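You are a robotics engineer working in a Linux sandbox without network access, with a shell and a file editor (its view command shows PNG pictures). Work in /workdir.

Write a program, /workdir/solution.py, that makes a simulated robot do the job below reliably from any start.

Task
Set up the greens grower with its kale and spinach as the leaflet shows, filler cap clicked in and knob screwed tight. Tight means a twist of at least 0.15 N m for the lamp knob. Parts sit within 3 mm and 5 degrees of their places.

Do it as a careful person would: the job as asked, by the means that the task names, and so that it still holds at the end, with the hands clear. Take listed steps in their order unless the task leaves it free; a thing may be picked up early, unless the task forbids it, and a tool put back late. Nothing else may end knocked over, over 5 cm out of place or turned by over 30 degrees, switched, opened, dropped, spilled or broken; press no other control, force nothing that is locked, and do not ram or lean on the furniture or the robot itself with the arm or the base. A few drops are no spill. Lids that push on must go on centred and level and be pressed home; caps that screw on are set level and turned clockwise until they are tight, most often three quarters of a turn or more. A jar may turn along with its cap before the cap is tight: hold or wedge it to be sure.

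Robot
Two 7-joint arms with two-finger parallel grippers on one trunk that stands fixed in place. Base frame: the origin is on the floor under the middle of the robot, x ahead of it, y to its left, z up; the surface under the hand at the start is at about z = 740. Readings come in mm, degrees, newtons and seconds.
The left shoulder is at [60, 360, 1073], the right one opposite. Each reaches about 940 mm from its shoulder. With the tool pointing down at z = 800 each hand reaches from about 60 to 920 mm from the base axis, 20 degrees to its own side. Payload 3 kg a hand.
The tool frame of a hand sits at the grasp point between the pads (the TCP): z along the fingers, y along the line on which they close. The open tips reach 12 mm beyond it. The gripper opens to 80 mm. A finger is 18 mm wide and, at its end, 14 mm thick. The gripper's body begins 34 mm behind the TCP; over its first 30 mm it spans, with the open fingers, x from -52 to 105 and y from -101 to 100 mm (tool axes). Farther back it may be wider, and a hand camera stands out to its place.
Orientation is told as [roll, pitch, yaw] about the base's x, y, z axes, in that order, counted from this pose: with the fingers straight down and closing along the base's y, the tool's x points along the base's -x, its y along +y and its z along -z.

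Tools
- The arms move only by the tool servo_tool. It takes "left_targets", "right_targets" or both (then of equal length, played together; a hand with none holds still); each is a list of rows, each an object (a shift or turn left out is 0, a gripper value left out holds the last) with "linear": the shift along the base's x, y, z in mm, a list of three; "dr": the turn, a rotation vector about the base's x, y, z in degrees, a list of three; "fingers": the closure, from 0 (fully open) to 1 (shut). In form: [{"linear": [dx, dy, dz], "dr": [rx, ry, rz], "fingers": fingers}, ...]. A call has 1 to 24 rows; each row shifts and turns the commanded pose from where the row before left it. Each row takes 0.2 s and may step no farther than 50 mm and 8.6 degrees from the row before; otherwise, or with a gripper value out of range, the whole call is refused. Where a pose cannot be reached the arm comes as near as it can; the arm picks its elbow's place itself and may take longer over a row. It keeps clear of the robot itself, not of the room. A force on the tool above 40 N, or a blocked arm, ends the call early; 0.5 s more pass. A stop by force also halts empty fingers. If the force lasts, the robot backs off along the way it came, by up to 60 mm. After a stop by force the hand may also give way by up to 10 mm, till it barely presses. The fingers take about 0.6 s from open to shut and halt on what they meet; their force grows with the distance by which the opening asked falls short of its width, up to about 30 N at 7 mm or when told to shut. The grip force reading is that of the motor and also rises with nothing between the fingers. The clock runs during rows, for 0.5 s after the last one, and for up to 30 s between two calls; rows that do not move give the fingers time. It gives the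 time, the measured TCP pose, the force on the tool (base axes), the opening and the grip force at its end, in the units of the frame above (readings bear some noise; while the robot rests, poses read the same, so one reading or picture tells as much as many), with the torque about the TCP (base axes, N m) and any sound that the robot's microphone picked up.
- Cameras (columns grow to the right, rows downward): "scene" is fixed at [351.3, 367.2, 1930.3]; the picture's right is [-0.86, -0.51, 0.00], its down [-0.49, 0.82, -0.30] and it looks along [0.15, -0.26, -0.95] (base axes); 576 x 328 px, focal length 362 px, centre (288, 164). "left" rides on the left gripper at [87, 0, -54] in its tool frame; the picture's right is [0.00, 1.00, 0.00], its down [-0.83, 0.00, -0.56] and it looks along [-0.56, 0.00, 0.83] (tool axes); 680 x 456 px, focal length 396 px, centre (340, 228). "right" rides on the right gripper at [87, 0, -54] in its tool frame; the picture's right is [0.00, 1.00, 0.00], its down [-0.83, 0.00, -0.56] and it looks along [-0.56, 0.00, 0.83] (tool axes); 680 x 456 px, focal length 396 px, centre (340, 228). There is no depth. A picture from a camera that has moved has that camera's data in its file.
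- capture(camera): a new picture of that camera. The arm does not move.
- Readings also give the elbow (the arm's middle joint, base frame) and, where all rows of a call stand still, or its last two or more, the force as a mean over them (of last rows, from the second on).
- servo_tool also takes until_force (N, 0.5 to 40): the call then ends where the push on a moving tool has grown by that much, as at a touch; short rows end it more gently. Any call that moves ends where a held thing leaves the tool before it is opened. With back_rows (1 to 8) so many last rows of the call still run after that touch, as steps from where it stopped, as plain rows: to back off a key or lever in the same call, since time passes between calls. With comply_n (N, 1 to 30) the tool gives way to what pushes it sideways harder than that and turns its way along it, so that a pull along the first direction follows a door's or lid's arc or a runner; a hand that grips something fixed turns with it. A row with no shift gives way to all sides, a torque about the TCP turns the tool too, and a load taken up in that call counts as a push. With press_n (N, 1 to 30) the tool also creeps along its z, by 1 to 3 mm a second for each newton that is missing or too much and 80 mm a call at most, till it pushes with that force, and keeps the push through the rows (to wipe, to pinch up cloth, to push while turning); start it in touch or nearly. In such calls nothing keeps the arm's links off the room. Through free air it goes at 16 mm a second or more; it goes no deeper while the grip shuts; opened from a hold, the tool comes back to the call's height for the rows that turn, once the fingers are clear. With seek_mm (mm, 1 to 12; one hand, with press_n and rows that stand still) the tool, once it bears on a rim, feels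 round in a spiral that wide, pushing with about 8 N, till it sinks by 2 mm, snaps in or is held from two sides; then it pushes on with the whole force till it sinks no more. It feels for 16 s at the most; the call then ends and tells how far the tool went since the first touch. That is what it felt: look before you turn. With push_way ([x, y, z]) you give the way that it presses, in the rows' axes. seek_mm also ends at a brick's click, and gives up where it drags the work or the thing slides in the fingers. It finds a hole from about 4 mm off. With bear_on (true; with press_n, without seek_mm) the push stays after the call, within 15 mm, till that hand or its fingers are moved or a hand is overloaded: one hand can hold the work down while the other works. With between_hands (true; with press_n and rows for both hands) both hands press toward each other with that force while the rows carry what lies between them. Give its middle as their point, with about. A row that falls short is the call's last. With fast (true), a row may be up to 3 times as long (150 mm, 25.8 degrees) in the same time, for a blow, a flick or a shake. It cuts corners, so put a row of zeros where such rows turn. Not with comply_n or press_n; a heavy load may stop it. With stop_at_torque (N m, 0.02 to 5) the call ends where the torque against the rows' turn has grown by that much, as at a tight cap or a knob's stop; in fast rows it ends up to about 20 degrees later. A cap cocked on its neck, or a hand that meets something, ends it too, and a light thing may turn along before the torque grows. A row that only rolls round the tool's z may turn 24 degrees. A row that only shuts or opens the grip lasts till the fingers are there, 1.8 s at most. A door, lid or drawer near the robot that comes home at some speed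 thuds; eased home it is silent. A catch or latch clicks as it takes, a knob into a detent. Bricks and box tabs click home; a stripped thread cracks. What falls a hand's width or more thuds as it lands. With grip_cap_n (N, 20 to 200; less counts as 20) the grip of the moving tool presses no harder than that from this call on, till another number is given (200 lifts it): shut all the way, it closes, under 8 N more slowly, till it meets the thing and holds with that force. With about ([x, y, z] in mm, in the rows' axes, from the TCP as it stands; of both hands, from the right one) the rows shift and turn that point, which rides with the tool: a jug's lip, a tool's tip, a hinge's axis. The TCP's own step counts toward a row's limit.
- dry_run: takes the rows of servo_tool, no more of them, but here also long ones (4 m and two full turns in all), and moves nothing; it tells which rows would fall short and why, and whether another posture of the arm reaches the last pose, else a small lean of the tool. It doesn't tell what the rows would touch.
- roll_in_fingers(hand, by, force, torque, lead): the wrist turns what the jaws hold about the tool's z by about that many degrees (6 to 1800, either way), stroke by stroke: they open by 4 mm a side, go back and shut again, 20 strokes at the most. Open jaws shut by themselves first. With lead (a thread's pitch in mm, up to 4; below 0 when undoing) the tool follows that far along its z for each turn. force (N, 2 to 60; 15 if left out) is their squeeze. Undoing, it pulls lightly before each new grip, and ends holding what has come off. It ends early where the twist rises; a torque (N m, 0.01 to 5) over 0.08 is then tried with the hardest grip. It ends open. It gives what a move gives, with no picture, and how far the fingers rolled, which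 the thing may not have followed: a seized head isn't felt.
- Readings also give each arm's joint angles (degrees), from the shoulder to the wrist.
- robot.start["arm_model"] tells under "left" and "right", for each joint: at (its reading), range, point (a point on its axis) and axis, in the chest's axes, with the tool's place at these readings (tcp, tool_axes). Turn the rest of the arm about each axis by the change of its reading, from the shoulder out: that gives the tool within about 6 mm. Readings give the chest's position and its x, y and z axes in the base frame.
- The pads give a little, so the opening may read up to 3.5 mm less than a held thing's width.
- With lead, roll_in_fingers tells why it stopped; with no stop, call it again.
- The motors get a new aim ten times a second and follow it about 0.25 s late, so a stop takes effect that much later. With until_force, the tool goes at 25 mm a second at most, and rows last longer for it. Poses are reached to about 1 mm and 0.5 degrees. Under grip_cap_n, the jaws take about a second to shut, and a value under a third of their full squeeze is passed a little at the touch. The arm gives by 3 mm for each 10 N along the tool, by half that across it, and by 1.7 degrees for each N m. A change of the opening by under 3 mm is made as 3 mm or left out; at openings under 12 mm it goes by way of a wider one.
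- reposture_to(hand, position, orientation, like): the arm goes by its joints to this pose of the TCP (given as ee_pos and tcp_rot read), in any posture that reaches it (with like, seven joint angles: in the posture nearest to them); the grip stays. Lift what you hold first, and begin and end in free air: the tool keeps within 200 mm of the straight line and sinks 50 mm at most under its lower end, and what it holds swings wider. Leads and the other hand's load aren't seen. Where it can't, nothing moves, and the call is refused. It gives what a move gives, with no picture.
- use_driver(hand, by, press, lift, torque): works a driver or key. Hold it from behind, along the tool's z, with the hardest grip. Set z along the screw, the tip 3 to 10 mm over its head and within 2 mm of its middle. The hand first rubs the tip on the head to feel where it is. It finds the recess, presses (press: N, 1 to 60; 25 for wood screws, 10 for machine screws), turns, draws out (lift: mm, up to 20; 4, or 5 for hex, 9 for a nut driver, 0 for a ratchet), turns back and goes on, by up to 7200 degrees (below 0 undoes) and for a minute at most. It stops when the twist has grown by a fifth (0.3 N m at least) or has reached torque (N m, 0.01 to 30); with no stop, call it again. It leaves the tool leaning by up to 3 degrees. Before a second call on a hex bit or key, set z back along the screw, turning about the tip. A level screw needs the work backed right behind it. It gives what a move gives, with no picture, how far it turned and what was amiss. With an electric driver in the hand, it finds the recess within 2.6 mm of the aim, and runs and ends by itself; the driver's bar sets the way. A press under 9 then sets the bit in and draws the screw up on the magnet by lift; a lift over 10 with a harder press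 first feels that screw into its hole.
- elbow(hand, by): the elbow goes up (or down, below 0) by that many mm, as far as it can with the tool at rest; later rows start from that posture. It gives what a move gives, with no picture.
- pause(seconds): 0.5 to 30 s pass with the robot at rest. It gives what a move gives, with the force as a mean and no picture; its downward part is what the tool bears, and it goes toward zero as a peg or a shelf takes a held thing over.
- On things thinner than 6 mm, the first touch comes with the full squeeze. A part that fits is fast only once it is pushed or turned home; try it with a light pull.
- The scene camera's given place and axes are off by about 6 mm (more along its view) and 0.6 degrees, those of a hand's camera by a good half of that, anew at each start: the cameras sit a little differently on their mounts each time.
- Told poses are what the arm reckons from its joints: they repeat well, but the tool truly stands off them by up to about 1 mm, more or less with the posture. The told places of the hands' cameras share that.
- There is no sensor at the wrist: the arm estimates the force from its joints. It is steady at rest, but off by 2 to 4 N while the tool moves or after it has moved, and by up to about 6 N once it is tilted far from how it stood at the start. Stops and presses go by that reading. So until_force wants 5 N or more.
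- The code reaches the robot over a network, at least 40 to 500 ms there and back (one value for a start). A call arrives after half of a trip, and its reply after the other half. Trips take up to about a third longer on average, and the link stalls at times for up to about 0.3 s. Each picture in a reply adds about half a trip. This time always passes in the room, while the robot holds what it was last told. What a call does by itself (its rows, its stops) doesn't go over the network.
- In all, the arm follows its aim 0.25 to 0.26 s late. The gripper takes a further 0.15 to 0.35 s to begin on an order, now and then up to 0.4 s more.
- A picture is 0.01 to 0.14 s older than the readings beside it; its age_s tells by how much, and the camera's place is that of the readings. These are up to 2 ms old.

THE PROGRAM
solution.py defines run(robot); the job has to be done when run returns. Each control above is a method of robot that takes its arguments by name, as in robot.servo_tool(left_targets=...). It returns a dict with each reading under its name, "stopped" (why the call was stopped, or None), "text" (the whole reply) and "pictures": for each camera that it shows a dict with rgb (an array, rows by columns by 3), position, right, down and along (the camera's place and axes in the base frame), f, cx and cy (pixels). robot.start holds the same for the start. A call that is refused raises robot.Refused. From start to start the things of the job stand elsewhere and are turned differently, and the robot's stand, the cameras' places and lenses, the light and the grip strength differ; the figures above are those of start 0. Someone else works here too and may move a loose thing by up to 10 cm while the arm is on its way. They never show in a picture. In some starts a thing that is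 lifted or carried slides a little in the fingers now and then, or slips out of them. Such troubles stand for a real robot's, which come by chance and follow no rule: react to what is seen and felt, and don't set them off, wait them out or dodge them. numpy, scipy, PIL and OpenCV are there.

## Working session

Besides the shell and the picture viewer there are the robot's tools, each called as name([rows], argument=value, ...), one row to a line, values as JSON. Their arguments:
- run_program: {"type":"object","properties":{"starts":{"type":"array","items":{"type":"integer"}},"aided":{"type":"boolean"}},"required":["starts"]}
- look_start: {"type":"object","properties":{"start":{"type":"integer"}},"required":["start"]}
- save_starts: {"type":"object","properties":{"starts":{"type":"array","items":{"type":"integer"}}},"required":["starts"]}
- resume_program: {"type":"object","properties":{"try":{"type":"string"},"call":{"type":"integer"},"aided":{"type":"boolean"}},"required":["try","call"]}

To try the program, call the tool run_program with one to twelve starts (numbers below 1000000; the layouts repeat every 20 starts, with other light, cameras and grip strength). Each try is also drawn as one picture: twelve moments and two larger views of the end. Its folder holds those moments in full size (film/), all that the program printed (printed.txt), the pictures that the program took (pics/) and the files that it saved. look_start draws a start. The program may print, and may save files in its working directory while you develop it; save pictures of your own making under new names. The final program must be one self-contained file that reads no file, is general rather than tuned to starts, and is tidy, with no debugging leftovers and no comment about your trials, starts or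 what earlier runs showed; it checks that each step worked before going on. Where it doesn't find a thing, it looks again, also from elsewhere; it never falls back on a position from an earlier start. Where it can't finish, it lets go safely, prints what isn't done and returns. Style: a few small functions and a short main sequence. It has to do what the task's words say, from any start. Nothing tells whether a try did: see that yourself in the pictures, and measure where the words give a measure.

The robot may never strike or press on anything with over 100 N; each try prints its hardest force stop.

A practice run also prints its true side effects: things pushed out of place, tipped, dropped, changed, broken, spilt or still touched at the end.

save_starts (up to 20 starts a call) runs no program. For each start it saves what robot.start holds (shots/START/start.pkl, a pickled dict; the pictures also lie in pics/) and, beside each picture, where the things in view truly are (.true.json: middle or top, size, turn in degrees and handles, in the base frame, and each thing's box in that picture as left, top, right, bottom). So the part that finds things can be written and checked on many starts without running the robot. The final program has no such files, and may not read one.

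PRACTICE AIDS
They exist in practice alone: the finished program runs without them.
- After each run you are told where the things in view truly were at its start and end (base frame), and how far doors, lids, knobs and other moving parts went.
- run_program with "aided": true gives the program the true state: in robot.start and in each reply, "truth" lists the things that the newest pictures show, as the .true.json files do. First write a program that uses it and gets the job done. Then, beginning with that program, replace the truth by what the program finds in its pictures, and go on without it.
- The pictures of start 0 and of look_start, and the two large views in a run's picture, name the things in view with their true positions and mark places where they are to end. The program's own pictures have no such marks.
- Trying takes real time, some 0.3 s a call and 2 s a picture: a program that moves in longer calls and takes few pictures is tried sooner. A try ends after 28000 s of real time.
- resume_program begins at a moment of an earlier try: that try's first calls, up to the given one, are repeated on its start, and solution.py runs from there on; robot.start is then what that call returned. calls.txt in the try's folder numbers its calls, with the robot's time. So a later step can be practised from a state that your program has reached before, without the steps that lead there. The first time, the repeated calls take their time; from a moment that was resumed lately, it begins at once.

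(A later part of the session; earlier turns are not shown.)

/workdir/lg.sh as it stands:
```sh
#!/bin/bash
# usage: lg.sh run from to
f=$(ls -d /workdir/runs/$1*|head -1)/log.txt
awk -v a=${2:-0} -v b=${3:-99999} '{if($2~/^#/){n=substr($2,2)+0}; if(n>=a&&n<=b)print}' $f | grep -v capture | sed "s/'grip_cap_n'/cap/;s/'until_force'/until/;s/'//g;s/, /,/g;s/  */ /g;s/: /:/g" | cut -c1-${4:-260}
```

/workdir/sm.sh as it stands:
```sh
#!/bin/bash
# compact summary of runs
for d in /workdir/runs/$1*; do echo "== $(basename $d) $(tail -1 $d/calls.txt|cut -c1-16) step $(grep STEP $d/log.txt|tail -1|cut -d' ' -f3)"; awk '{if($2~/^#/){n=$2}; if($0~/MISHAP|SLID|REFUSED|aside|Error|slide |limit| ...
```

run_program(starts=[124,125,126,127,128,129])

```text
start 124: the program ran to its end; ended at 879 s after 426 calls; force stops 0; side effects: none; picture: runs/037_start124/film.png
truly, at the start (base frame, mm): grower tank middle [584.0, 53.0, 775.0], turned -8.0 degrees; water pump middle [763.0, -132.0, 771.0], turned -90.0 degrees; planting deck middle [733.0, 405.0, 765.0], turned -93.0 degrees; net basket middle [543.0, -132.0, 774.0], turned -90.0 degrees; kale plug middle [637.0, -135.0, 773.0], turned -55.0 degrees; clear dome middle [691.0, -132.0, 767.0], turned -90.0 degrees; net basket middle [543.0, -204.0, 774.0], turned -90.0 degrees; kale plug middle [624.0, -198.0, 773.0], turned -136.0 degrees; clear dome middle [691.0, -204.0, 767.0], turned -90.0 degrees; net basket middle [542.0, -296.0, 774.0], turned -115.0 degrees; spinach plug middle [626.0, -379.0, 773.0], turned -104.0 degrees; clear dome middle [691.0, -276.0, 767.0], turned -90.0 degrees; net basket middle [508.0, -375.0, 774.0], turned 156.0 degrees; spinach plug middle [639.0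, -320.0, 773.0], turned -115.0 degrees; clear dome middle [686.0, -379.0, 767.0], turned -59.0 degrees; water gauge middle [763.0, -348.0, 784.0], turned -90.0 degrees
truly, at the end (base frame, mm): grower tank middle [584.0, 53.0, 775.0], turned -8.0 degrees; planting deck middle [582.0, 36.0, 820.0], turned -8.0 degrees; net basket middle [495.0, 65.0, 801.0], turned -65.0 degrees; kale plug middle [495.0, 64.0, 804.0], turned -22.0 degrees; clear dome middle [674.0, 40.0, 837.0], turned -127.0 degrees; net basket middle [555.0, 57.0, 801.0], turned -78.0 degrees; kale plug middle [554.0, 56.0, 804.0], turned -123.0 degrees; clear dome middle [554.0, 57.0, 837.0], turned -159.0 degrees; net basket middle [614.0, 49.0, 801.0], turned -87.0 degrees; spinach plug middle [614.0, 49.0, 804.0], turned -82.0 degrees; clear dome middle [615.0, 49.0, 837.0], turned -69.0 degrees; net basket middle [674.0, 41.0, 801.0], turned -171.0 degrees; spinach plug middle [673.0, 40.0, 804.0], turned -81.0 degrees; clear dome middle [495.0, 65.0, 837.0], turned -29.0 degrees; water gauge middle [499.0, 14.0, 795.0], turned -18.0 degrees; lamp post middle [592.0, 111.0, 863.0], turned -98.0 degrees

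start 125: the program ran to its end; ended at 869 s after 464 calls; force stops 0; side effects: none; picture: runs/037_start125/film.png
truly, at the start (base frame, mm): grower tank middle [693.0, 100.0, 775.0], turned -17.0 degrees; water pump middle [813.0, -82.0, 771.0], turned -90.0 degrees; planting deck middle [774.0, 428.0, 765.0], turned -90.0 degrees; net basket middle [615.0, -84.0, 774.0], turned 166.0 degrees; kale plug middle [667.0, -226.0, 773.0], turned -90.0 degrees; clear dome middle [741.0, -82.0, 767.0], turned -90.0 degrees; net basket middle [593.0, -154.0, 774.0], turned -90.0 degrees; kale plug middle [669.0, -92.0, 773.0], turned 96.0 degrees; clear dome middle [741.0, -154.0, 767.0], turned -90.0 degrees; net basket middle [593.0, -226.0, 774.0], turned -90.0 degrees; spinach plug middle [653.0, -345.0, 765.0], turned 146.0 degrees; clear dome middle [741.0, -226.0, 767.0], turned -90.0 degrees; net basket middle [482.0, -260.0, 766.0], turned 66.0 degrees; spinach plug middle [648.0, -166.0, 773.0], turned 158.0 degrees; clear dome middle [740.0, -324.0, 767.0], turned 174.0 degrees; water gauge middle [813.0, -298.0, 784.0], turned -90.0 degrees
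truly, at the end (base frame, mm): grower tank middle [617.0, 65.0, 775.0], turned -6.0 degrees; planting deck middle [616.0, 47.0, 820.0], turned -6.0 degrees; net basket middle [648.0, 62.0, 801.0], turned 152.0 degrees; kale plug middle [529.0, 74.0, 804.0], turned -66.0 degrees; clear dome middle [707.0, 56.0, 837.0], turned 174.0 degrees; net basket middle [588.0, 67.0, 801.0], turned -75.0 degrees; kale plug middle [588.0, 67.0, 804.0], turned 79.0 degrees; clear dome middle [587.0, 67.0, 837.0], turned -96.0 degrees; net basket middle [529.0, 74.0, 801.0], turned -68.0 degrees; spinach plug middle [648.0, 62.0, 804.0], turned 175.0 degrees; clear dome middle [648.0, 62.0, 837.0], turned -68.0 degrees; net basket middle [708.0, 55.0, 801.0], turned 89.0 degrees; spinach plug middle [707.0, 56.0, 804.0], turned 170.0 degrees; clear dome middle [529.0, 74.0, 837.0], turned 166.0 degrees; lamp post middle [623.0, 123.0, 863.0], turned -96.0 degrees; lamp hood middle [619.0, 84.0, 941.0], turned -7.0 degrees

start 126: the program ran to its end; ended at 1052 s after 509 calls; force stops 0; side effects: none; picture: runs/037_start126/film.png
truly, at the start (base frame, mm): grower tank middle [613.0, 201.0, 775.0], turned -169.0 degrees; water pump middle [713.0, 18.0, 771.0], turned -90.0 degrees; planting deck middle [669.0, 516.0, 765.0], turned -82.0 degrees; net basket middle [493.0, 18.0, 774.0], turned -90.0 degrees; kale plug middle [571.0, -147.0, 773.0], turned -23.0 degrees; clear dome middle [641.0, 18.0, 767.0], turned -90.0 degrees; net basket middle [493.0, -54.0, 774.0], turned -90.0 degrees; kale plug middle [567.0, 18.0, 773.0], turned -90.0 degrees; clear dome middle [641.0, -54.0, 767.0], turned -90.0 degrees; net basket middle [493.0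, -126.0, 774.0], turned -90.0 degrees; spinach plug middle [784.0, -133.0, 751.0], turned -96.0 degrees; clear dome middle [641.0, -126.0, 767.0], turned -90.0 degrees; net basket middle [373.0, -2.0, 766.0], turned 82.0 degrees; spinach plug middle [588.0, -60.0, 773.0], turned 120.0 degrees; clear dome middle [585.0, -245.0, 765.0], turned -78.0 degrees; water gauge middle [713.0, -198.0, 784.0], turned -90.0 degrees
truly, at the end (base frame, mm): grower tank middle [519.0, 144.0, 775.0], turned -159.0 degrees; planting deck middle [513.0, 161.0, 820.0], turned -159.0 degrees; kale plug middle [603.0, 176.0, 804.0], turned -9.0 degrees; clear dome middle [548.0, 155.0, 837.0], turned -119.0 degrees; net basket middle [548.0, 155.0, 801.0], turned -68.0 degrees; kale plug middle [547.0, 154.0, 804.0], turned -91.0 degrees; clear dome middle [603.0, 176.0, 837.0], turned -70.0 degrees; net basket middle [435.0, 113.0, 801.0], turned -50.0 degrees; spinach plug middle [435.0, 112.0, 804.0], turned -113.0 degrees; clear dome middle [491.0, 134.0, 837.0], turned -60.0 degrees; net basket middle [491.0, 134.0, 801.0], turned 76.0 degrees; spinach plug middle [490.0, 134.0, 804.0], turned 130.0 degrees; clear dome middle [435.0, 112.0, 837.0], turned 45.0 degrees; lamp post middle [539.0, 89.0, 863.0], turned -159.0 degrees; lamp hood middle [526.0, 125.0, 941.0], turned -160.0 degrees; filler cap middle [427.0, 164.0, 818.0], turned -18.0 degrees
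Trying the basket again, as the fingers missed the basket.

start 127: the program ran to its end; ended at 1142 s after 582 calls; force stops 0; side effects: none; picture: runs/037_start127/film.png
truly, at the start (base frame, mm): grower tank middle [687.0, 60.0, 775.0], turned 176.0 degrees; water pump middle [775.0, -75.0, 767.0], turned 174.0 degrees; planting deck middle [720.0, 314.0, 765.0], turned -89.0 degrees; net basket middle [543.0, -132.0, 774.0], turned -90.0 degrees; kale plug middle [642.0, -267.0, 773.0], turned 80.0 degrees; clear dome middle [691.0, -132.0, 767.0], turned -90.0 degrees; net basket middle [543.0, -204.0, 774.0], turned -90.0 degrees; kale plug middle [633.0, -150.0, 773.0], turned 15.0 degrees; clear dome middle [691.0, -204.0, 767.0], turned -90.0 degrees; net basket middle [523.0, -281.0, 774.0], turned 95.0 degrees; spinach plug middle [833.0, -301.0, 751.0], turned 112.0 degrees; clear dome middle [691.0, -276.0, 767.0], turned -90.0 degrees; net basket middle [452.0, -235.0, 766.0], turned -169.0 degrees; spinach plug middle [596.0, -264.0, 773.0], turned -127.0 degrees; clear dome middle [691.0, -348.0, 767.0], turned -90.0 degrees; water gauge middle [763.0, -348.0, 784.0], turned -90.0 degrees
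truly, at the end (base frame, mm): grower tank middle [605.0, 23.0, 775.0], turned 174.0 degrees; planting deck middle [607.0, 41.0, 820.0], turned 174.0 degrees; net basket middle [635.0, 20.0, 801.0], turned -78.0 degrees; kale plug middle [695.0, 12.0, 804.0], turned 105.0 degrees; clear dome middle [695.0, 13.0, 837.0], turned -98.0 degrees; net basket middle [695.0, 13.0, 801.0], turned -75.0 degrees; kale plug middle [634.0, 20.0, 804.0], turned 33.0 degrees; clear dome middle [635.0, 19.0, 837.0], turned -98.0 degrees; net basket middle [576.0, 26.0, 801.0], turned 118.0 degrees; spinach plug middle [517.0, 34.0, 804.0], turned 166.0 degrees; clear dome middle [517.0, 33.0, 837.0], turned -67.0 degrees; net basket middle [517.0, 33.0, 801.0], turned -154.0 degrees; spinach plug middle [575.0, 26.0, 804.0], turned -102.0 degrees; clear dome middle [576.0, 27.0, 837.0], turned -17.0 degrees; water gauge middle [690.0, 65.0, 795.0], turned -16.0 degrees; lamp post middle [599.0, -35.0, 863.0], turned -6.0 degrees
Looking at the tank again, as the tank is not where it was.
Trying the pump again, as the pump lies another way round.
Trying the pump again, as the pump lies another way round.
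Trying the pump again, as the arm finds no way.

start 128: the program ran to its end; ended at 641 s after 248 calls; force stops 3, the hardest at 42 N; side effects: none; picture: runs/037_start128/film.png
truly, at the start (base frame, mm): grower tank middle [717.0, 207.0, 775.0], turned 174.0 degrees; water pump middle [829.0, -2.0, 771.0], turned -173.0 degrees; planting deck middle [768.0, 527.0, 765.0], turned -81.0 degrees; net basket middle [677.0, -171.0, 774.0], turned -121.0 degrees; kale plug middle [661.0, 33.0, 751.0], turned 23.0 degrees; clear dome middle [741.0, -32.0, 767.0], turned -90.0 degrees; net basket middle [571.0, -40.0, 774.0], turned 14.0 degrees; kale plug middle [644.0, -50.0, 773.0], turned -133.0 degrees; clear dome middle [741.0, -104.0, 767.0], turned -90.0 degrees; net basket middle [593.0, -176.0, 774.0], turned -90.0 degrees; spinach plug middle [844.0, -319.0, 751.0], turned -27.0 degrees; clear dome middle [741.0, -176.0, 767.0], turned -90.0 degrees; net basket middle [492.0, -117.0, 766.0], turned -163.0 degrees; spinach plug middle [667.0, -104.0, 773.0], turned -90.0 degrees; clear dome middle [756.0, -283.0, 767.0], turned 58.0 degrees; water gauge middle [813.0, -248.0, 784.0], turned -90.0 degrees
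truly, at the end (base frame, mm): grower tank middle [546.0, 118.0, 775.0], turned -176.0 degrees; water pump middle [469.0, -12.0, 757.0], turned 89.0 degrees; planting deck middle [768.0, 527.0, 765.0], turned -81.0 degrees; net basket middle [677.0, -171.0, 774.0], turned -121.0 degrees; kale plug middle [661.0, 33.0, 751.0], turned 23.0 degrees; clear dome middle [741.0, -32.0, 767.0], turned -90.0 degrees; net basket middle [571.0, -40.0, 774.0], turned 14.0 degrees; kale plug middle [644.0, -50.0, 773.0], turned -133.0 degrees; clear dome middle [741.0, -104.0, 767.0], turned -90.0 degrees; net basket middle [593.0, -176.0, 774.0], turned -90.0 degrees; spinach plug middle [844.0, -319.0, 751.0], turned -27.0 degrees; clear dome middle [741.0, -176.0, 767.0], turned -90.0 degrees; net basket middle [492.0, -117.0, 766.0], turned -163.0 degrees; spinach plug middle [667.0, -104.0, 773.0], turned -90.0 degrees; clear dome middle [756.0, -283.0, 767.0], turned 58.0 degrees; water gauge middle [813.0, -248.0, 784.0], turned -90.0 degrees
Trying the pump again, as the pump slipped out.
Trying the pump again, as the fingers touched something above the pump.
Trying the pump again, as the fingers touched something above the pump.
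Trying the pump again, as the fingers touched something above the pump.
Trying the pump again, as the fingers touched something above the pump.
Trying the pump again, as the fingers touched something above the pump.
Trying the pump again, as the fingers touched something above the pump.
Trying the pump again, as the fingers touched something above the pump.
Trying the pump again, as the fingers touched something above the pump.
Stopped, as the fingers touched something above the pump. Not fitted: pump, deck, basket, basket, basket, basket, kale plug, kale plug, spinach plug, spinach plug, dome, dome, dome, dome, gauge, filler cap, post, lamp, knob.

start 129: the program ran to its end; ended at 868 s after 448 calls; force stops 0; side effects: none; picture: runs/037_start129/film.png
truly, at the start (base frame, mm): grower tank middle [592.0, 73.0, 775.0], turned 6.0 degrees; water pump middle [713.0, -132.0, 771.0], turned -90.0 degrees; planting deck middle [680.0, 330.0, 765.0], turned -89.0 degrees; net basket middle [493.0, -132.0, 774.0], turned -90.0 degrees; kale plug middle [567.0, -276.0, 773.0], turned -90.0 degrees; clear dome middle [641.0, -132.0, 767.0], turned -90.0 degrees; net basket middle [493.0, -204.0, 774.0], turned -90.0 degrees; kale plug middle [572.0, -174.0, 773.0], turned 134.0 degrees; clear dome middle [641.0, -204.0, 767.0], turned -90.0 degrees; net basket middle [493.0, -276.0, 774.0], turned -90.0 degrees; spinach plug middle [588.0, -324.0, 773.0], turned -104.0 degrees; clear dome middle [641.0, -276.0, 767.0], turned -90.0 degrees; net basket middle [394.0, -144.0, 766.0], turned -57.0 degrees; spinach plug middle [548.0, -234.0, 773.0], turned -116.0 degrees; clear dome middle [641.0, -348.0, 767.0], turned -90.0 degrees;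 water gauge middle [713.0, -348.0, 784.0], turned -90.0 degrees
truly, at the end (base frame, mm): grower tank middle [592.0, 73.0, 775.0], turned 6.0 degrees; planting deck middle [595.0, 55.0, 820.0], turned 6.0 degrees; net basket middle [504.0, 64.0, 801.0], turned -75.0 degrees; kale plug middle [563.0, 69.0, 804.0], turned -23.0 degrees; clear dome middle [563.0, 69.0, 837.0], turned -23.0 degrees; net basket middle [563.0, 69.0, 801.0], turned -63.0 degrees; kale plug middle [505.0, 64.0, 804.0], turned 161.0 degrees; clear dome middle [504.0, 64.0, 837.0], turned -84.0 degrees; net basket middle [623.0, 76.0, 801.0], turned -56.0 degrees; spinach plug middle [623.0, 75.0, 804.0], turned -60.0 degrees; clear dome middle [681.0, 82.0, 837.0], turned -56.0 degrees; net basket middle [682.0, 82.0, 801.0], turned -62.0 degrees; spinach plug middle [681.0, 82.0, 804.0], turned -109.0 degrees; clear dome middle [622.0, 76.0, 837.0], turned -86.0 degrees; lamp post middle [586.0, 131.0, 863.0], turned -84.0 degrees; lamp hood middle [590.0, 93.0, 941.0], turned 4.0 degrees
Trying the dome again, as the dome is not where it was.
```

```bash
cd /workdir && ./sm.sh 037 170 30; ./lg.sh 037_start128 50 110 220 | grep -v "^[0-9]* fit"
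```

```text
== 037_start124 426 879.0 s repo step 18
#360 sag 50
== 037_start125 464 869.4 s repo step 18
#17 slide [-65. -52. 0.] [-0. -0. 10.] [40. 58. 58.]
#39 slide [ -9. -11. -0.] [0. 0. 0.] [40. 58. 58.]
#83 SLID? pump 3 0 0.72
#83 SLID? pump 7 0 0.73
#146 SLID? basket 3 0 0.89
#224 SLID? plug 11 0 0.59
#398 sag 60
== 037_start126 509 1051.7 s rep step 18
#17 slide [112. 40. -0.] [ 0. -0. 10.] [40. 58. 58.]
#114 MISHAP the fingers missed the basket
#132 inspect ('bas', 503, -202, 774, 0, 0.98) [('bas', 503, -202, 774, 0, 0.86)]
#221 SLID? plug 7 0 0.61
#259 SLID? plug 3 0 0.5
#264 aside right plug 86 to (90, False) [392.36550998 292.95360179] True
#287 inspect ('plu', 360, 290, 753, 90, 0.0, 0.33) [('plu', 358, 289, 752, 85, 0.93, 0.33)]
#443 sag 23
== 037_start127 581 1141.6 s rep step 18
#17 slide [103. 7. 0.] [ 0. -0. 10.] [128. 0. 58.]
#21 MISHAP the tank is not where it was
#54 MISHAP the pump lies another way round
#66 aside right pump 163 to (105, False) [377.84818184 70.66667801] False
#70 MISHAP the pump lies another way round
#82 aside right pump 17 to (0, False) [386. 50.] True
#105 inspect ('pum', 386, 50, 763, 0, 0.0) [('pum', 386, 50, 763, 0, 0.91)]
#115 #115 REFUSED reposture_to it found no way there; nothing moved [610.0, 69.0, 927.0] [-0.0, 26.0, -94.0] [33.0, 29.0, 3.0, 104.0, 34.0, 34.0, 103.0]
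#115 MISHAP the arm finds no way
#133 aside right pump 0 to (0, False) [386. 100.] True
#156 inspect ('pum', 386, 100, 763, 0, 0.0) [('pum', 386, 99, 763, 0, 0.78)]
#289 SLID? plug 7 0 0.57
#327 SLID? plug 3 0 0.52
#480 aside left post 90 to (90, False) [ 486.39158821 -139.16106857] True
#502 inspect ('pos', 400, -84, 748, 90, 0.0) [('pos', 400, -82, 748, 90, 0.77)]
#511 sag 17
== 037_start128 248 641.1 s repo step 0
#17 slide [172. 109. -0.] [ 0. 0. 10.] [40. 58. 58.]
#50 aside right pump 0 to (np.float64(0.0), True) [468. -12.] True
#59 MISHAP the pump slipped out
#74 inspect ('pum', 798, -31, 765, 90, 0.77) [('pum', 798, -32, 765, 92, 0.77)]
#74 aside right pump 92 to (np.float64(91.92572074419398), True) [490.9863065 -11.82011858] False
#96 inspect ('pum', 468, -12, 757, 92, 0.0) [('pum', 469, -10, 757, 90, 0.81)]
#96 aside right pump 90 to (27, False) [411.56822856 -28.45710536] True
#102 MISHAP the fingers touched something above the pump
#114 aside right pump 91 to (27, False) [411.56822856 -28.45710536] True
#120 MISHAP the fingers touched something above the pump
#132 aside right pump 91 to (27, False) [411.56822856 -28.45710536] True
#138 MISHAP the fingers touched something above the pump
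#150 aside right pump 91 to (27, False) [412.35368059 -31.9974145 ] True
#156 #156 servo r  row 6 (right hand): the force on the tool passed its limit at 40 N (the readings are from after the stop) stops so far: 1, the hardest at 40 N
#156 MISHAP the fingers touched something above the pump
#168 aside right pump 91 to (27, False) [411.56822856 -28.45710536] True
#174 #174 servo r  row 5 (right hand): the force on the tool passed its limit at 40 N (the readings are from after the stop) stops so far: 2, the hardest at 40 N
#174 MISHAP the fingers touched something above the pump
#186 aside right pump 91 to (27, False) [412.35368059 -31.9974145 ] True
#192 #192 servo r  row 6 (right hand): the force on the tool passed its limit at 42 N (the readings are from after the stop) stops so far: 3, the hardest at 42 N
#192 MISHAP the fingers touched something above the pump
#204 aside right pump 90 to (27, False) [412.35368059 -31.9974145 ] True
#210 MISHAP the fingers touched something above the pump
#222 aside right pump 91 to (27, False) [412.35368059 -31.9974145 ] True
#228 MISHAP the fingers touched something above the pump
#240 aside right pump 91 to (27, False) [411.56822856 -28.45710536] True
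#246 MISHAP the fingers touched something above the pump
== 037_start129 448 868.1 s repo step 18
#234 MISHAP the dome is not where it was
#252 inspect ('dom', 697, -148, 766, 0, 0.93) [('dom', 697, -147, 766, 0, 0.91)]
#382 sag 49
131 parts [(fil,813,-102,758,0,0.96),(kno,800,-199,758,0,0.9),(bas,677,-170,774,0,0.91),(dom,756,-281,766,0,0.9),(pum,829,0,771,0,0.87),(plu,844,-325,751,86,0.91,0.24),(bas,593,-174,774,0,0.87),(bas,492,-116,766,0,0.86),
131 parts [(plu,667,-103,781,0,0.59,0.7)]
131 right mount [ 0.75 0.81 2.82 -0.05 -0.23 -0.05] [545.2 137.4 740. ] 0.9416796267496111
131 STEP 0 pump after call 50
131 plan pump 9999
131 aside right pump 0 to (np.float64(0.0),True) [468. -12.] True
164 #51 repos r {} [828.6,-0.2,917.4] [0.3,25.0,-164.8] F [-0.3,0.0,1.6] g 80.0 0.0 
165 #52 servo r {n:1,d:[0,0,0],f:0.45} [828.6,-0.4,917.1] [0.2,25.0,-164.9] F [-0.2,0.0,1.5] g 43.9 0.1 
166 #53 servo r {n:2,d:[0.0,0.0,-71.1]} [828.5,-0.3,847.4] [0.2,25.1,-164.9] F [-1.4,0.1,1.5] g 43.9 0.1 
167 #55 servo r {n:1,d:[0.1,-0.3,-30.0]} [828.5,-0.9,816.1] [0.1,25.1,-165.0] F [-1.3,1.3,0.2] g 43.9 0.1 
169 #56 servo r {until:8,n:6,d:[0.0,0.0,-30.0]} [828.4,-0.6,786.3] [0.1,25.1,-165.0] F [-1.3,1.2,1.4] g 43.9 0.0 
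170 #57 servo r {cap:200,n:2,d:[0,0,0],f:1.0} [828.4,-0.6,786.4] [0.1,25.1,-165.0] F [-1.0,1.1,1.1] g 33.4 30.3 
172 #58 servo r {n:3,d:[0.0,0.0,30.0]} [828.6,-0.8,815.9] [0.1,25.1,-165.0] F [-1.3,0.3,-0.8] g 33.4 29.4 
173 #59 servo r {n:3,d:[0.0,0.0,112.3]} [828.7,-1.1,927.2] [0.1,25.2,-164.9] F [-1.1,1.7,1.4] g 23.6 0.1 STOP row 3 (right hand):the held thing left the tool 
173 MISHAP the pump slipped out
173 RECOVER 59 after call 59
178 #60 repos r {} [489.2,62.8,970.2] [-0.3,-0.3,45.0] F [-1.0,0.9,0.1] g 0.0 23.6 
179 #61 servo r {n:1,d:[0,0,0],f:0.0} [489.0,62.6,970.1] [-0.2,0.1,45.0] F [-0.6,-0.4,0.2] g 80.0 0.1 
182 #63 repos r {} [475.9,161.2,970.0] [-0.2,0.0,-29.9] F [-0.3,0.5,0.6] g 80.0 0.0 
185 #65 repos r {} [715.9,-67.2,983.6] [-0.1,-6.9,30.1] F [-0.8,2.3,0.1] g 80.0 0.1 
188 #67 repos r {} [699.7,127.3,942.6] [0.3,-22.0,-45.4] F [-1.0,-1.0,-0.1] g 80.0 0.0 
188 seated pump [-4. 1.5 -4. ] 1.0 0.5 0.0
188 stock [(pum,798,-31,765,90,0.76)]
197 #69 repos r {} [755.4,-56.2,960.6] [0.1,8.0,30.0] F [0.0,1.2,-1.0] g 80.0 0.1 
199 #71 repos r {} [763.4,3.2,960.0] [0.0,7.8,-45.1] F [-1.2,0.5,0.0] g 80.0 0.1 
204 #73 repos r {} [822.8,-125.5,940.4] [0.0,-6.8,105.0] F [-0.7,0.5,-0.1] g 80.0 0.0 
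204 inspect (pum,798,-31,765,90,0.77) [(pum,798,-32,765,92,0.77)]
204 plan pump 9999
204 aside right pump 92 to (np.float64(91.92572074419398),True) [490.9863065 -11.82011858] False
236 #75 repos r {} [795.5,-25.6,918.0] [-0.1,25.2,-164.9] F [-0.5,0.4,-0.8] g 80.0 0.1 
238 #76 servo r {n:1,d:[0,0,0],f:0.46} [795.5,-25.4,917.3] [-0.2,25.2,-165.0] F [-1.0,0.8,-0.8] g 43.0 0.0 
239 #77 servo r {n:2,d:[0.0,0.0,-70.6]} [796.0,-25.5,847.4] [-0.2,25.3,-165.1] F [-1.1,0.2,0.5] g 43.0 0.0 
240 #79 servo r {n:1,d:[-0.1,-0.1,-30.1]} [795.3,-26.1,817.0] [0.0,24.9,-166.3] F [-1.2,2.0,0.3] g 43.0 0.0 
242 #80 servo r {until:8,n:6,d:[0.0,0.0,-30.0]} [795.6,-25.8,786.4] [0.0,24.9,-166.3] F [-0.3,1.3,2.1] g 43.0 0.0 
243 #81 servo r {cap:200,n:2,d:[0,0,0],f:1.0} [795.6,-25.7,786.6] [0.0,24.9,-166.3] F [-0.4,1.2,2.2] g 33.4 30.1 
244 #82 servo r {n:3,d:[0.0,0.0,30.0]} [795.5,-26.1,816.3] [0.0,24.8,-166.3] F [-1.4,1.1,-0.7] g 33.4 29.8 
246 #83 servo r {n:3,d:[0.0,0.0,112.1]} [795.3,-26.0,927.9] [0.0,24.7,-166.3] F [-0.8,0.1,0.2] g 33.4 30.0 
249 #84 repos r {} [473.9,-11.6,928.2] [-0.5,26.4,88.6] F [-1.1,-0.4,-1.6] g 33.4 30.0 
251 #85 servo r {n:4,d:[0.0,0.0,-125.0]} [474.2,-11.3,803.7] [-0.5,26.4,88.6] F [-2.8,0.0,-1.2] g 33.4 30.0 
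253 #86 servo r {until:5,n:7,d:[0.0,0.0,-26.0]} [474.8,-11.4,778.9] [-0.4,26.3,88.7] F [-0.9,-0.4,-0.1] g 33.4 29.7 STOP row 7 (right hand):force 
254 #87 servo r {n:1,d:[0,0,0],f:0.46} [474.8,-11.5,778.9] [-0.4,26.3,88.7] F [-1.0,-0.6,0.1] g 43.4 0.1 
255 #88 servo r {n:3,d:[0.0,0.0,40.0]} [473.8,-11.9,819.1] [-0.4,26.3,88.7] F [-2.4,0.9,-1.2] g 43.4 0.0 
256 #89 servo r {n:3,d:[0.0,0.0,98.0]} [474.0,-11.7,917.2] [-0.4,26.3,88.7] F [-2.5,0.1,-1.8] g 43.4 0.1 
258 #90 repos r {} [433.5,-46.2,952.0] [0.2,7.9,45.0] F [-1.4,1.7,-2.0] g 43.4 0.1 
259 #91 servo r {n:1,d:[0,0,0],f:0.0} [433.7,-46.1,952.1] [0.2,7.9,45.1] F [-1.3,1.6,-2.0] g 80.0 0.0 
262 #93 repos r {} [425.8,12.8,952.1] [0.0,8.1,-30.1] F [-0.7,1.5,-0.2] g 80.0 0.0 
266 #95 repos r {} [492.6,-54.5,952.5] [0.0,8.1,120.1] F [-1.4,0.9,-1.1] g 80.0 0.1 
266 inspect (pum,468,-12,757,92,0.0) [(pum,469,-10,757,90,0.81)]
266 plan pump 9999
266 aside right pump 90 to (27,False) [411.56822856 -28.45710536] True
287 #97 repos r {} [470.1,-10.3,919.6] [0.1,-12.0,-1.0] F [-1.0,0.8,0.3] g 80.0 0.0 
288 #98 servo r {n:1,d:[0,0,0],f:0.34} [470.0,-10.2,919.3] [0.0,-12.0,-1.0] F [-0.7,0.3,0.2] g 52.9 0.1 
290 #99 servo r {n:3,d:[0.0,0.0,-92.1]} [469.9,-10.6,827.0] [0.0,-12.0,-1.0] F [-1.3,1.9,0.5] g 52.9 0.0 
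290 #101 servo r {n:1,d:[-0.0,-0.1,-29.9]} [470.1,-10.0,797.7] [0.5,-12.5,-0.6] F [-0.6,0.6,-0.3] g 52.9 0.0 
292 #102 servo r {until:8,n:6,d:[0.0,0.0,-30.0]} [469.4,-10.6,778.5] [0.6,-12.3,-0.5] F [0.2,-0.1,-0.8] g 52.9 0.1 STOP row 6 (right hand):force 
292 MISHAP the fingers touched something above the pump
292 RECOVER 102 after call 102
294 #103 servo r {n:4,d:[0.0,0.0,140.8]} [469.7,-11.1,919.4] [0.5,-12.4,-0.6] F [0.3,0.5,-1.0] g 52.9 0.0 
296 #104 repos r {} [489.2,63.7,970.1] [0.1,0.0,45.2] F [-0.7,-0.2,0.0] g 52.9 0.1 
297 #105 servo r {n:1,d:[0,0,0],f:0.0} [489.1,63.7,970.3] [0.1,0.0,45.1] F [-0.7,-0.1,0.0] g 80.0 0.0 
300 #107 repos r {} [476.3,160.9,970.2] [0.0,-0.1,-30.1] F [-1.5,1.2,0.1] g 80.0 0.1 
303 #109 repos r {} [419.2,-60.7,1010.4] [0.1,7.7,45.1] F [-0.6,0.7,-0.8] g 80.0 0.1 
```

```bash
cd /workdir; ls; wc -l src/*.py; cat dv.py; cat resume.sh; cat build.sh
```

```text
a1.py
a2.py
a3.py
a4.py
a5.py
a6.py
b1.py
b10.py
b11.py
b12.py
b2.py
b3.py
b4.py
b5.py
b6.py
b7.py
b8.py
b9.py
build.sh
c1.py
c2.py
c3.py
c4.py
c5.py
cache
cal1.pkl
cal1.py
col.py
d1.py
d2.py
d3.py
d4.py
d5.py
d6.py
d7.py
d8.py
dev.py
dv.py
e1.py
e2.py
ed.py
exp1.py
exp2.py
explib.py
geo.py
lab.py
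lf.py
lg.sh
m1.py
m10.py
m2.py
m3.py
m4.py
m5.py
m6.py
m7.py
m8.py
m9.py
mem.py
o1.txt
o2.txt
ov.py
pics
reg.py
reg2.py
reg3.py
resume.sh
runs
shots
sm.sh
sol_v16.py
solution.py
src
src_v13
src_v14
src_v15
src_v16
start0
t1.py
t2.py
t3.py
t4.py
t5.py
t6.py
util.py
v
  146 src/1_geometry.py
  125 src/2_parts.py
  479 src/3_vision.py
  113 src/4_scene.py
  232 src/5_hand.py
  209 src/6_survey.py
  262 src/7_handling.py
  316 src/8_job.py
 1882 total
import glob as _g,time
note=print
for _f in sorted(_g.glob('/workdir/src/[1-9]*.py')): exec(compile(open(_f).read(),_f,'exec'))
from util import *
def brief(t,views=None): return (t.shape.name[:3], *t.middle.round().astype(int).tolist(), round(tilt(t.pose)), round(float(merit(t, views) if views else t.support), 2))
DOWN=np.diag([-1.,1,-1,1])
def mkviews(s,cam,P=None,run=None,gap=80):
    run=run or rundir(s,6 if s<32 else 7)
    try: st=pickle.load(open(f'/workdir/runs/{run}/start.pkl','rb'))
    except: st=load(s)
    mount=np.zeros(6);woods=[]
    T=pose(*st[cam+'_ee_pos'],*st[cam+'_tcp_rot'])@DOWN
    rel=inv(View(st['pictures'][cam],mount,[],T,80).told)@T
    out=[]
    for p in P or survey(s,cam):
        out.append(View(p,mount,woods,camera_pose(p)@rel,gap))
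    return out
NAMES={'grower tank':TANK,'water pump':PUMP,'planting deck':DECK,'net basket':BASKET,'kale plug':PLUG,'spinach plug':PLUG,'clear dome':DOME,'water gauge':GAUGE,'lamp hood':LAMP,'filler cap':CAP}
def draw(view,things,k=2,others=()):
    im=cv2.resize(view.rgb.astype(np.uint8),None,fx=k,fy=k,interpolation=cv2.INTER_CUBIC)
    for t in things:
        X,n,tn=visible_edges(t,view,others)
        if not len(X): continue
        uv=view.project(X);d=edge_offsets(view,uv,n,tn,2)
        for u,e in zip(uv,d): cv2.circle(im,tuple(np.round(((u+.5)*k-.5)*4).astype(int)),4,(0,255,0) if abs(e)<1.2 else (255,0,0),-1,cv2.LINE_AA,2)
    return im
SHAPES={s.name:s for s in (TANK,DECK,LAMP,POST,PUMP,BASKET,PLUG,DOME,GAUGE,CAP,KNOB)}
def recs(run):
    run=glob.glob(f'/workdir/runs/{run}*')[0] if not run.startswith('/') else run
    R={r['n']:r for r in pickle.load(open(run+'/views.pkl','rb'))}
    files=[f for f in sorted(glob.glob(run+'/pics/*.png'),key=lambda f:int(os.path.basename(f).split('_')[0])) if not os.path.basename(f).startswith('000_') and 'scene' not in f]
    for r,f in zip(list(R.values())[::-1],files[::-1]): r['file']=f
    return R
_WOODS={}
def view_of(r,mount=None):
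    p=dict(r['pic']);p['rgb']=np.array(Image.open(r['file']).convert('RGB'))
    v=View(p,r['mount'].copy() if mount is None else mount,_WOODS.setdefault((os.path.dirname(r['file']),r['side']),[]),r['tool'],r['gap']);v.n=r['n'];return v
def show(run,ns,k=1.5,cols=2,which='after',crop=None,name='a'):
    R=recs(run);ims=[]
    for n in ns:
        r=R[n];v=view_of(r)
        im=cv2.resize(v.rgb.astype(np.uint8),None,fx=k,fy=k,interpolation=cv2.INTER_CUBIC)
        for f in r['fits']:
            t=Thing(SHAPES[f['name']],f[which]);X,nn,tn=visible_edges(t,v,[Thing(SHAPES[a],b) for a,b in f['others']])
            if not len(X): continue
            uv=v.project(X);d=edge_offsets(v,uv,nn,tn,2)
            for u,e in zip(uv,d): cv2.circle(im,tuple(np.round(((u+.5)*k-.5)*4).astype(int)),4,(0,255,0) if abs(e)<1.2 else (255,0,0),-1,cv2.LINE_AA,2)
        if crop: im=im[int(crop[1]*k):int(crop[3]*k),int(crop[0]*k):int(crop[2]*k)]
        ims.append(im)
    sheet(name,ims,cols,1,ns)
def measure(make,p0,poses,viewsets,doubt,pdoubt=1.,others=None,reaches=(5,3,2,2),W=30):
    """Fits shape parameters; poses[i] is seen in viewsets[i]."""
    p=np.array(p0,float);poses=[T.copy() for T in poses];n=len(poses);m=len(p)
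    dd=np.r_[np.tile(doubt,n),np.broadcast_to(pdoubt,m)].astype(float);drift=np.zeros(len(dd))
    for reach in reaches:
        sh=make(*p);alt=[make(*(p+.05*np.eye(m)[j])) for j in range(m)];O=[];S=[]
        for i,(T,V) in enumerate(zip(poses,viewsets)):
            for v in V:
                oth=others[i] if others else ()
                t=Thing(sh,T);off,bt,bc=edge_equations(t,v,oth,reach)
                if not len(off): continue
                X,N,_=visible_edges(t,v,oth);uv=v.project(X);rows=np.zeros((len(off),len(dd)));rows[:,6*i:6*i+6]=bt
                for j,a in enumerate(alt):
                    X2,N2,_=visible_edges(Thing(a,T),v,oth)
                    if not len(X2): continue
                    u2=v.project(X2);k=(length(uv[:,None]-u2[None])+20*length(N[:,None]-N2[None])).argmin(1)
                    g=((u2[k]-uv)*N).sum(1)/.05;g[(length(u2[k]-uv)>2)|(abs(g)>12)]=0;rows[:,6*n+j]=g
                O.append(off);S.append(rows)
        O=np.concatenate(O);S=np.vstack(S);good=~np.isnan(O);O=O[good];S=S[good];step=np.zeros(len(dd))
        for _ in range(6):
            Wt=.2*S.T/(1+((O-S@step)/(reach/3))**2);step=np.linalg.solve(Wt@S+np.diag(dd**-2),Wt@O-drift/dd**2)
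        drift+=step;p+=step[6*n:]
        for i in range(n):
            c=Thing(sh,poses[i]).middle;poses[i]=shifted(motion(step[6*i:6*i+6])@shifted(poses[i],-c),c)
    print('params',p.round(2),'med res %.2f'%np.median(abs(O-S@step)),len(O));return p,poses
def state(run,k):
    import zlib
    d=pickle.loads(zlib.decompress(open(glob.glob(f'/workdir/runs/{run}*')[0]+'/state%02d.z'%k,'rb').read()));sc=Scene();sc.__dict__.update(d['maps'])
    sc.loose,sc.grower=([Thing(SHAPES[x[0]],*x[1:3],0,x[3]) for x in d[q]] for q in('loose','grower'));H=[]
    for side in('left','right'):
        h=Hand.__new__(Hand);h.__dict__.update(d['hands'][side]);h.scene=sc;h.load=None;h.__dict__.setdefault('shunned',[]);h.__dict__.setdefault('rigs',[]);h.__dict__.setdefault('woods',[]);h.pose=h.read_pose();H.append(h)
    H[0].other,H[1].other=H[1],H[0]
    return sc,*H
def rawviews(run,cam,lo=1,hi=9999,mount=None,gap=80):
    run=os.path.basename(glob.glob(f'/workdir/runs/{run}*')[0]);st=load(0);mount=np.zeros(6) if mount is None else mount;woods=[]
    rel=inv(camera_pose(st['pictures'][cam]))@pose(*st[cam+'_ee_pos'],*st[cam+'_tcp_rot'])@DOWN;out=[]
    for f in sorted(glob.glob(f'/workdir/runs/{run}/pics/*_{cam}.png')):
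        n=int(os.path.basename(f).split('_')[0])
        if lo<=n<=hi:
            p=json.load(open(f[:-4]+'.json'));p['rgb']=np.array(Image.open(f).convert('RGB'));v=View(p,mount,woods,camera_pose(p)@rel,gap);v.n=n;out.append(v)
    return out
#!/bin/bash
# usage: resume.sh RUN step [upto]
cd /workdir; ./build.sh; d=$(ls -d runs/$1*|head -1); f=$d/state$(printf %02d $2).z
echo "_STATE='$(base64 -w0 $f)';_UPTO=${3:-99}" >> solution.py; grep "STEP $2 " $d/log.txt; basename $d
#!/bin/bash
cd /workdir
if [ "$1" = final ]; then cat src/[1-9]*.py | grep -vE '^\s*note\(' > solution.py; else cat src/[1-9]*.py dev.py > solution.py; fi
python3 -c "import ast;ast.parse(open('solution.py').read())"
```

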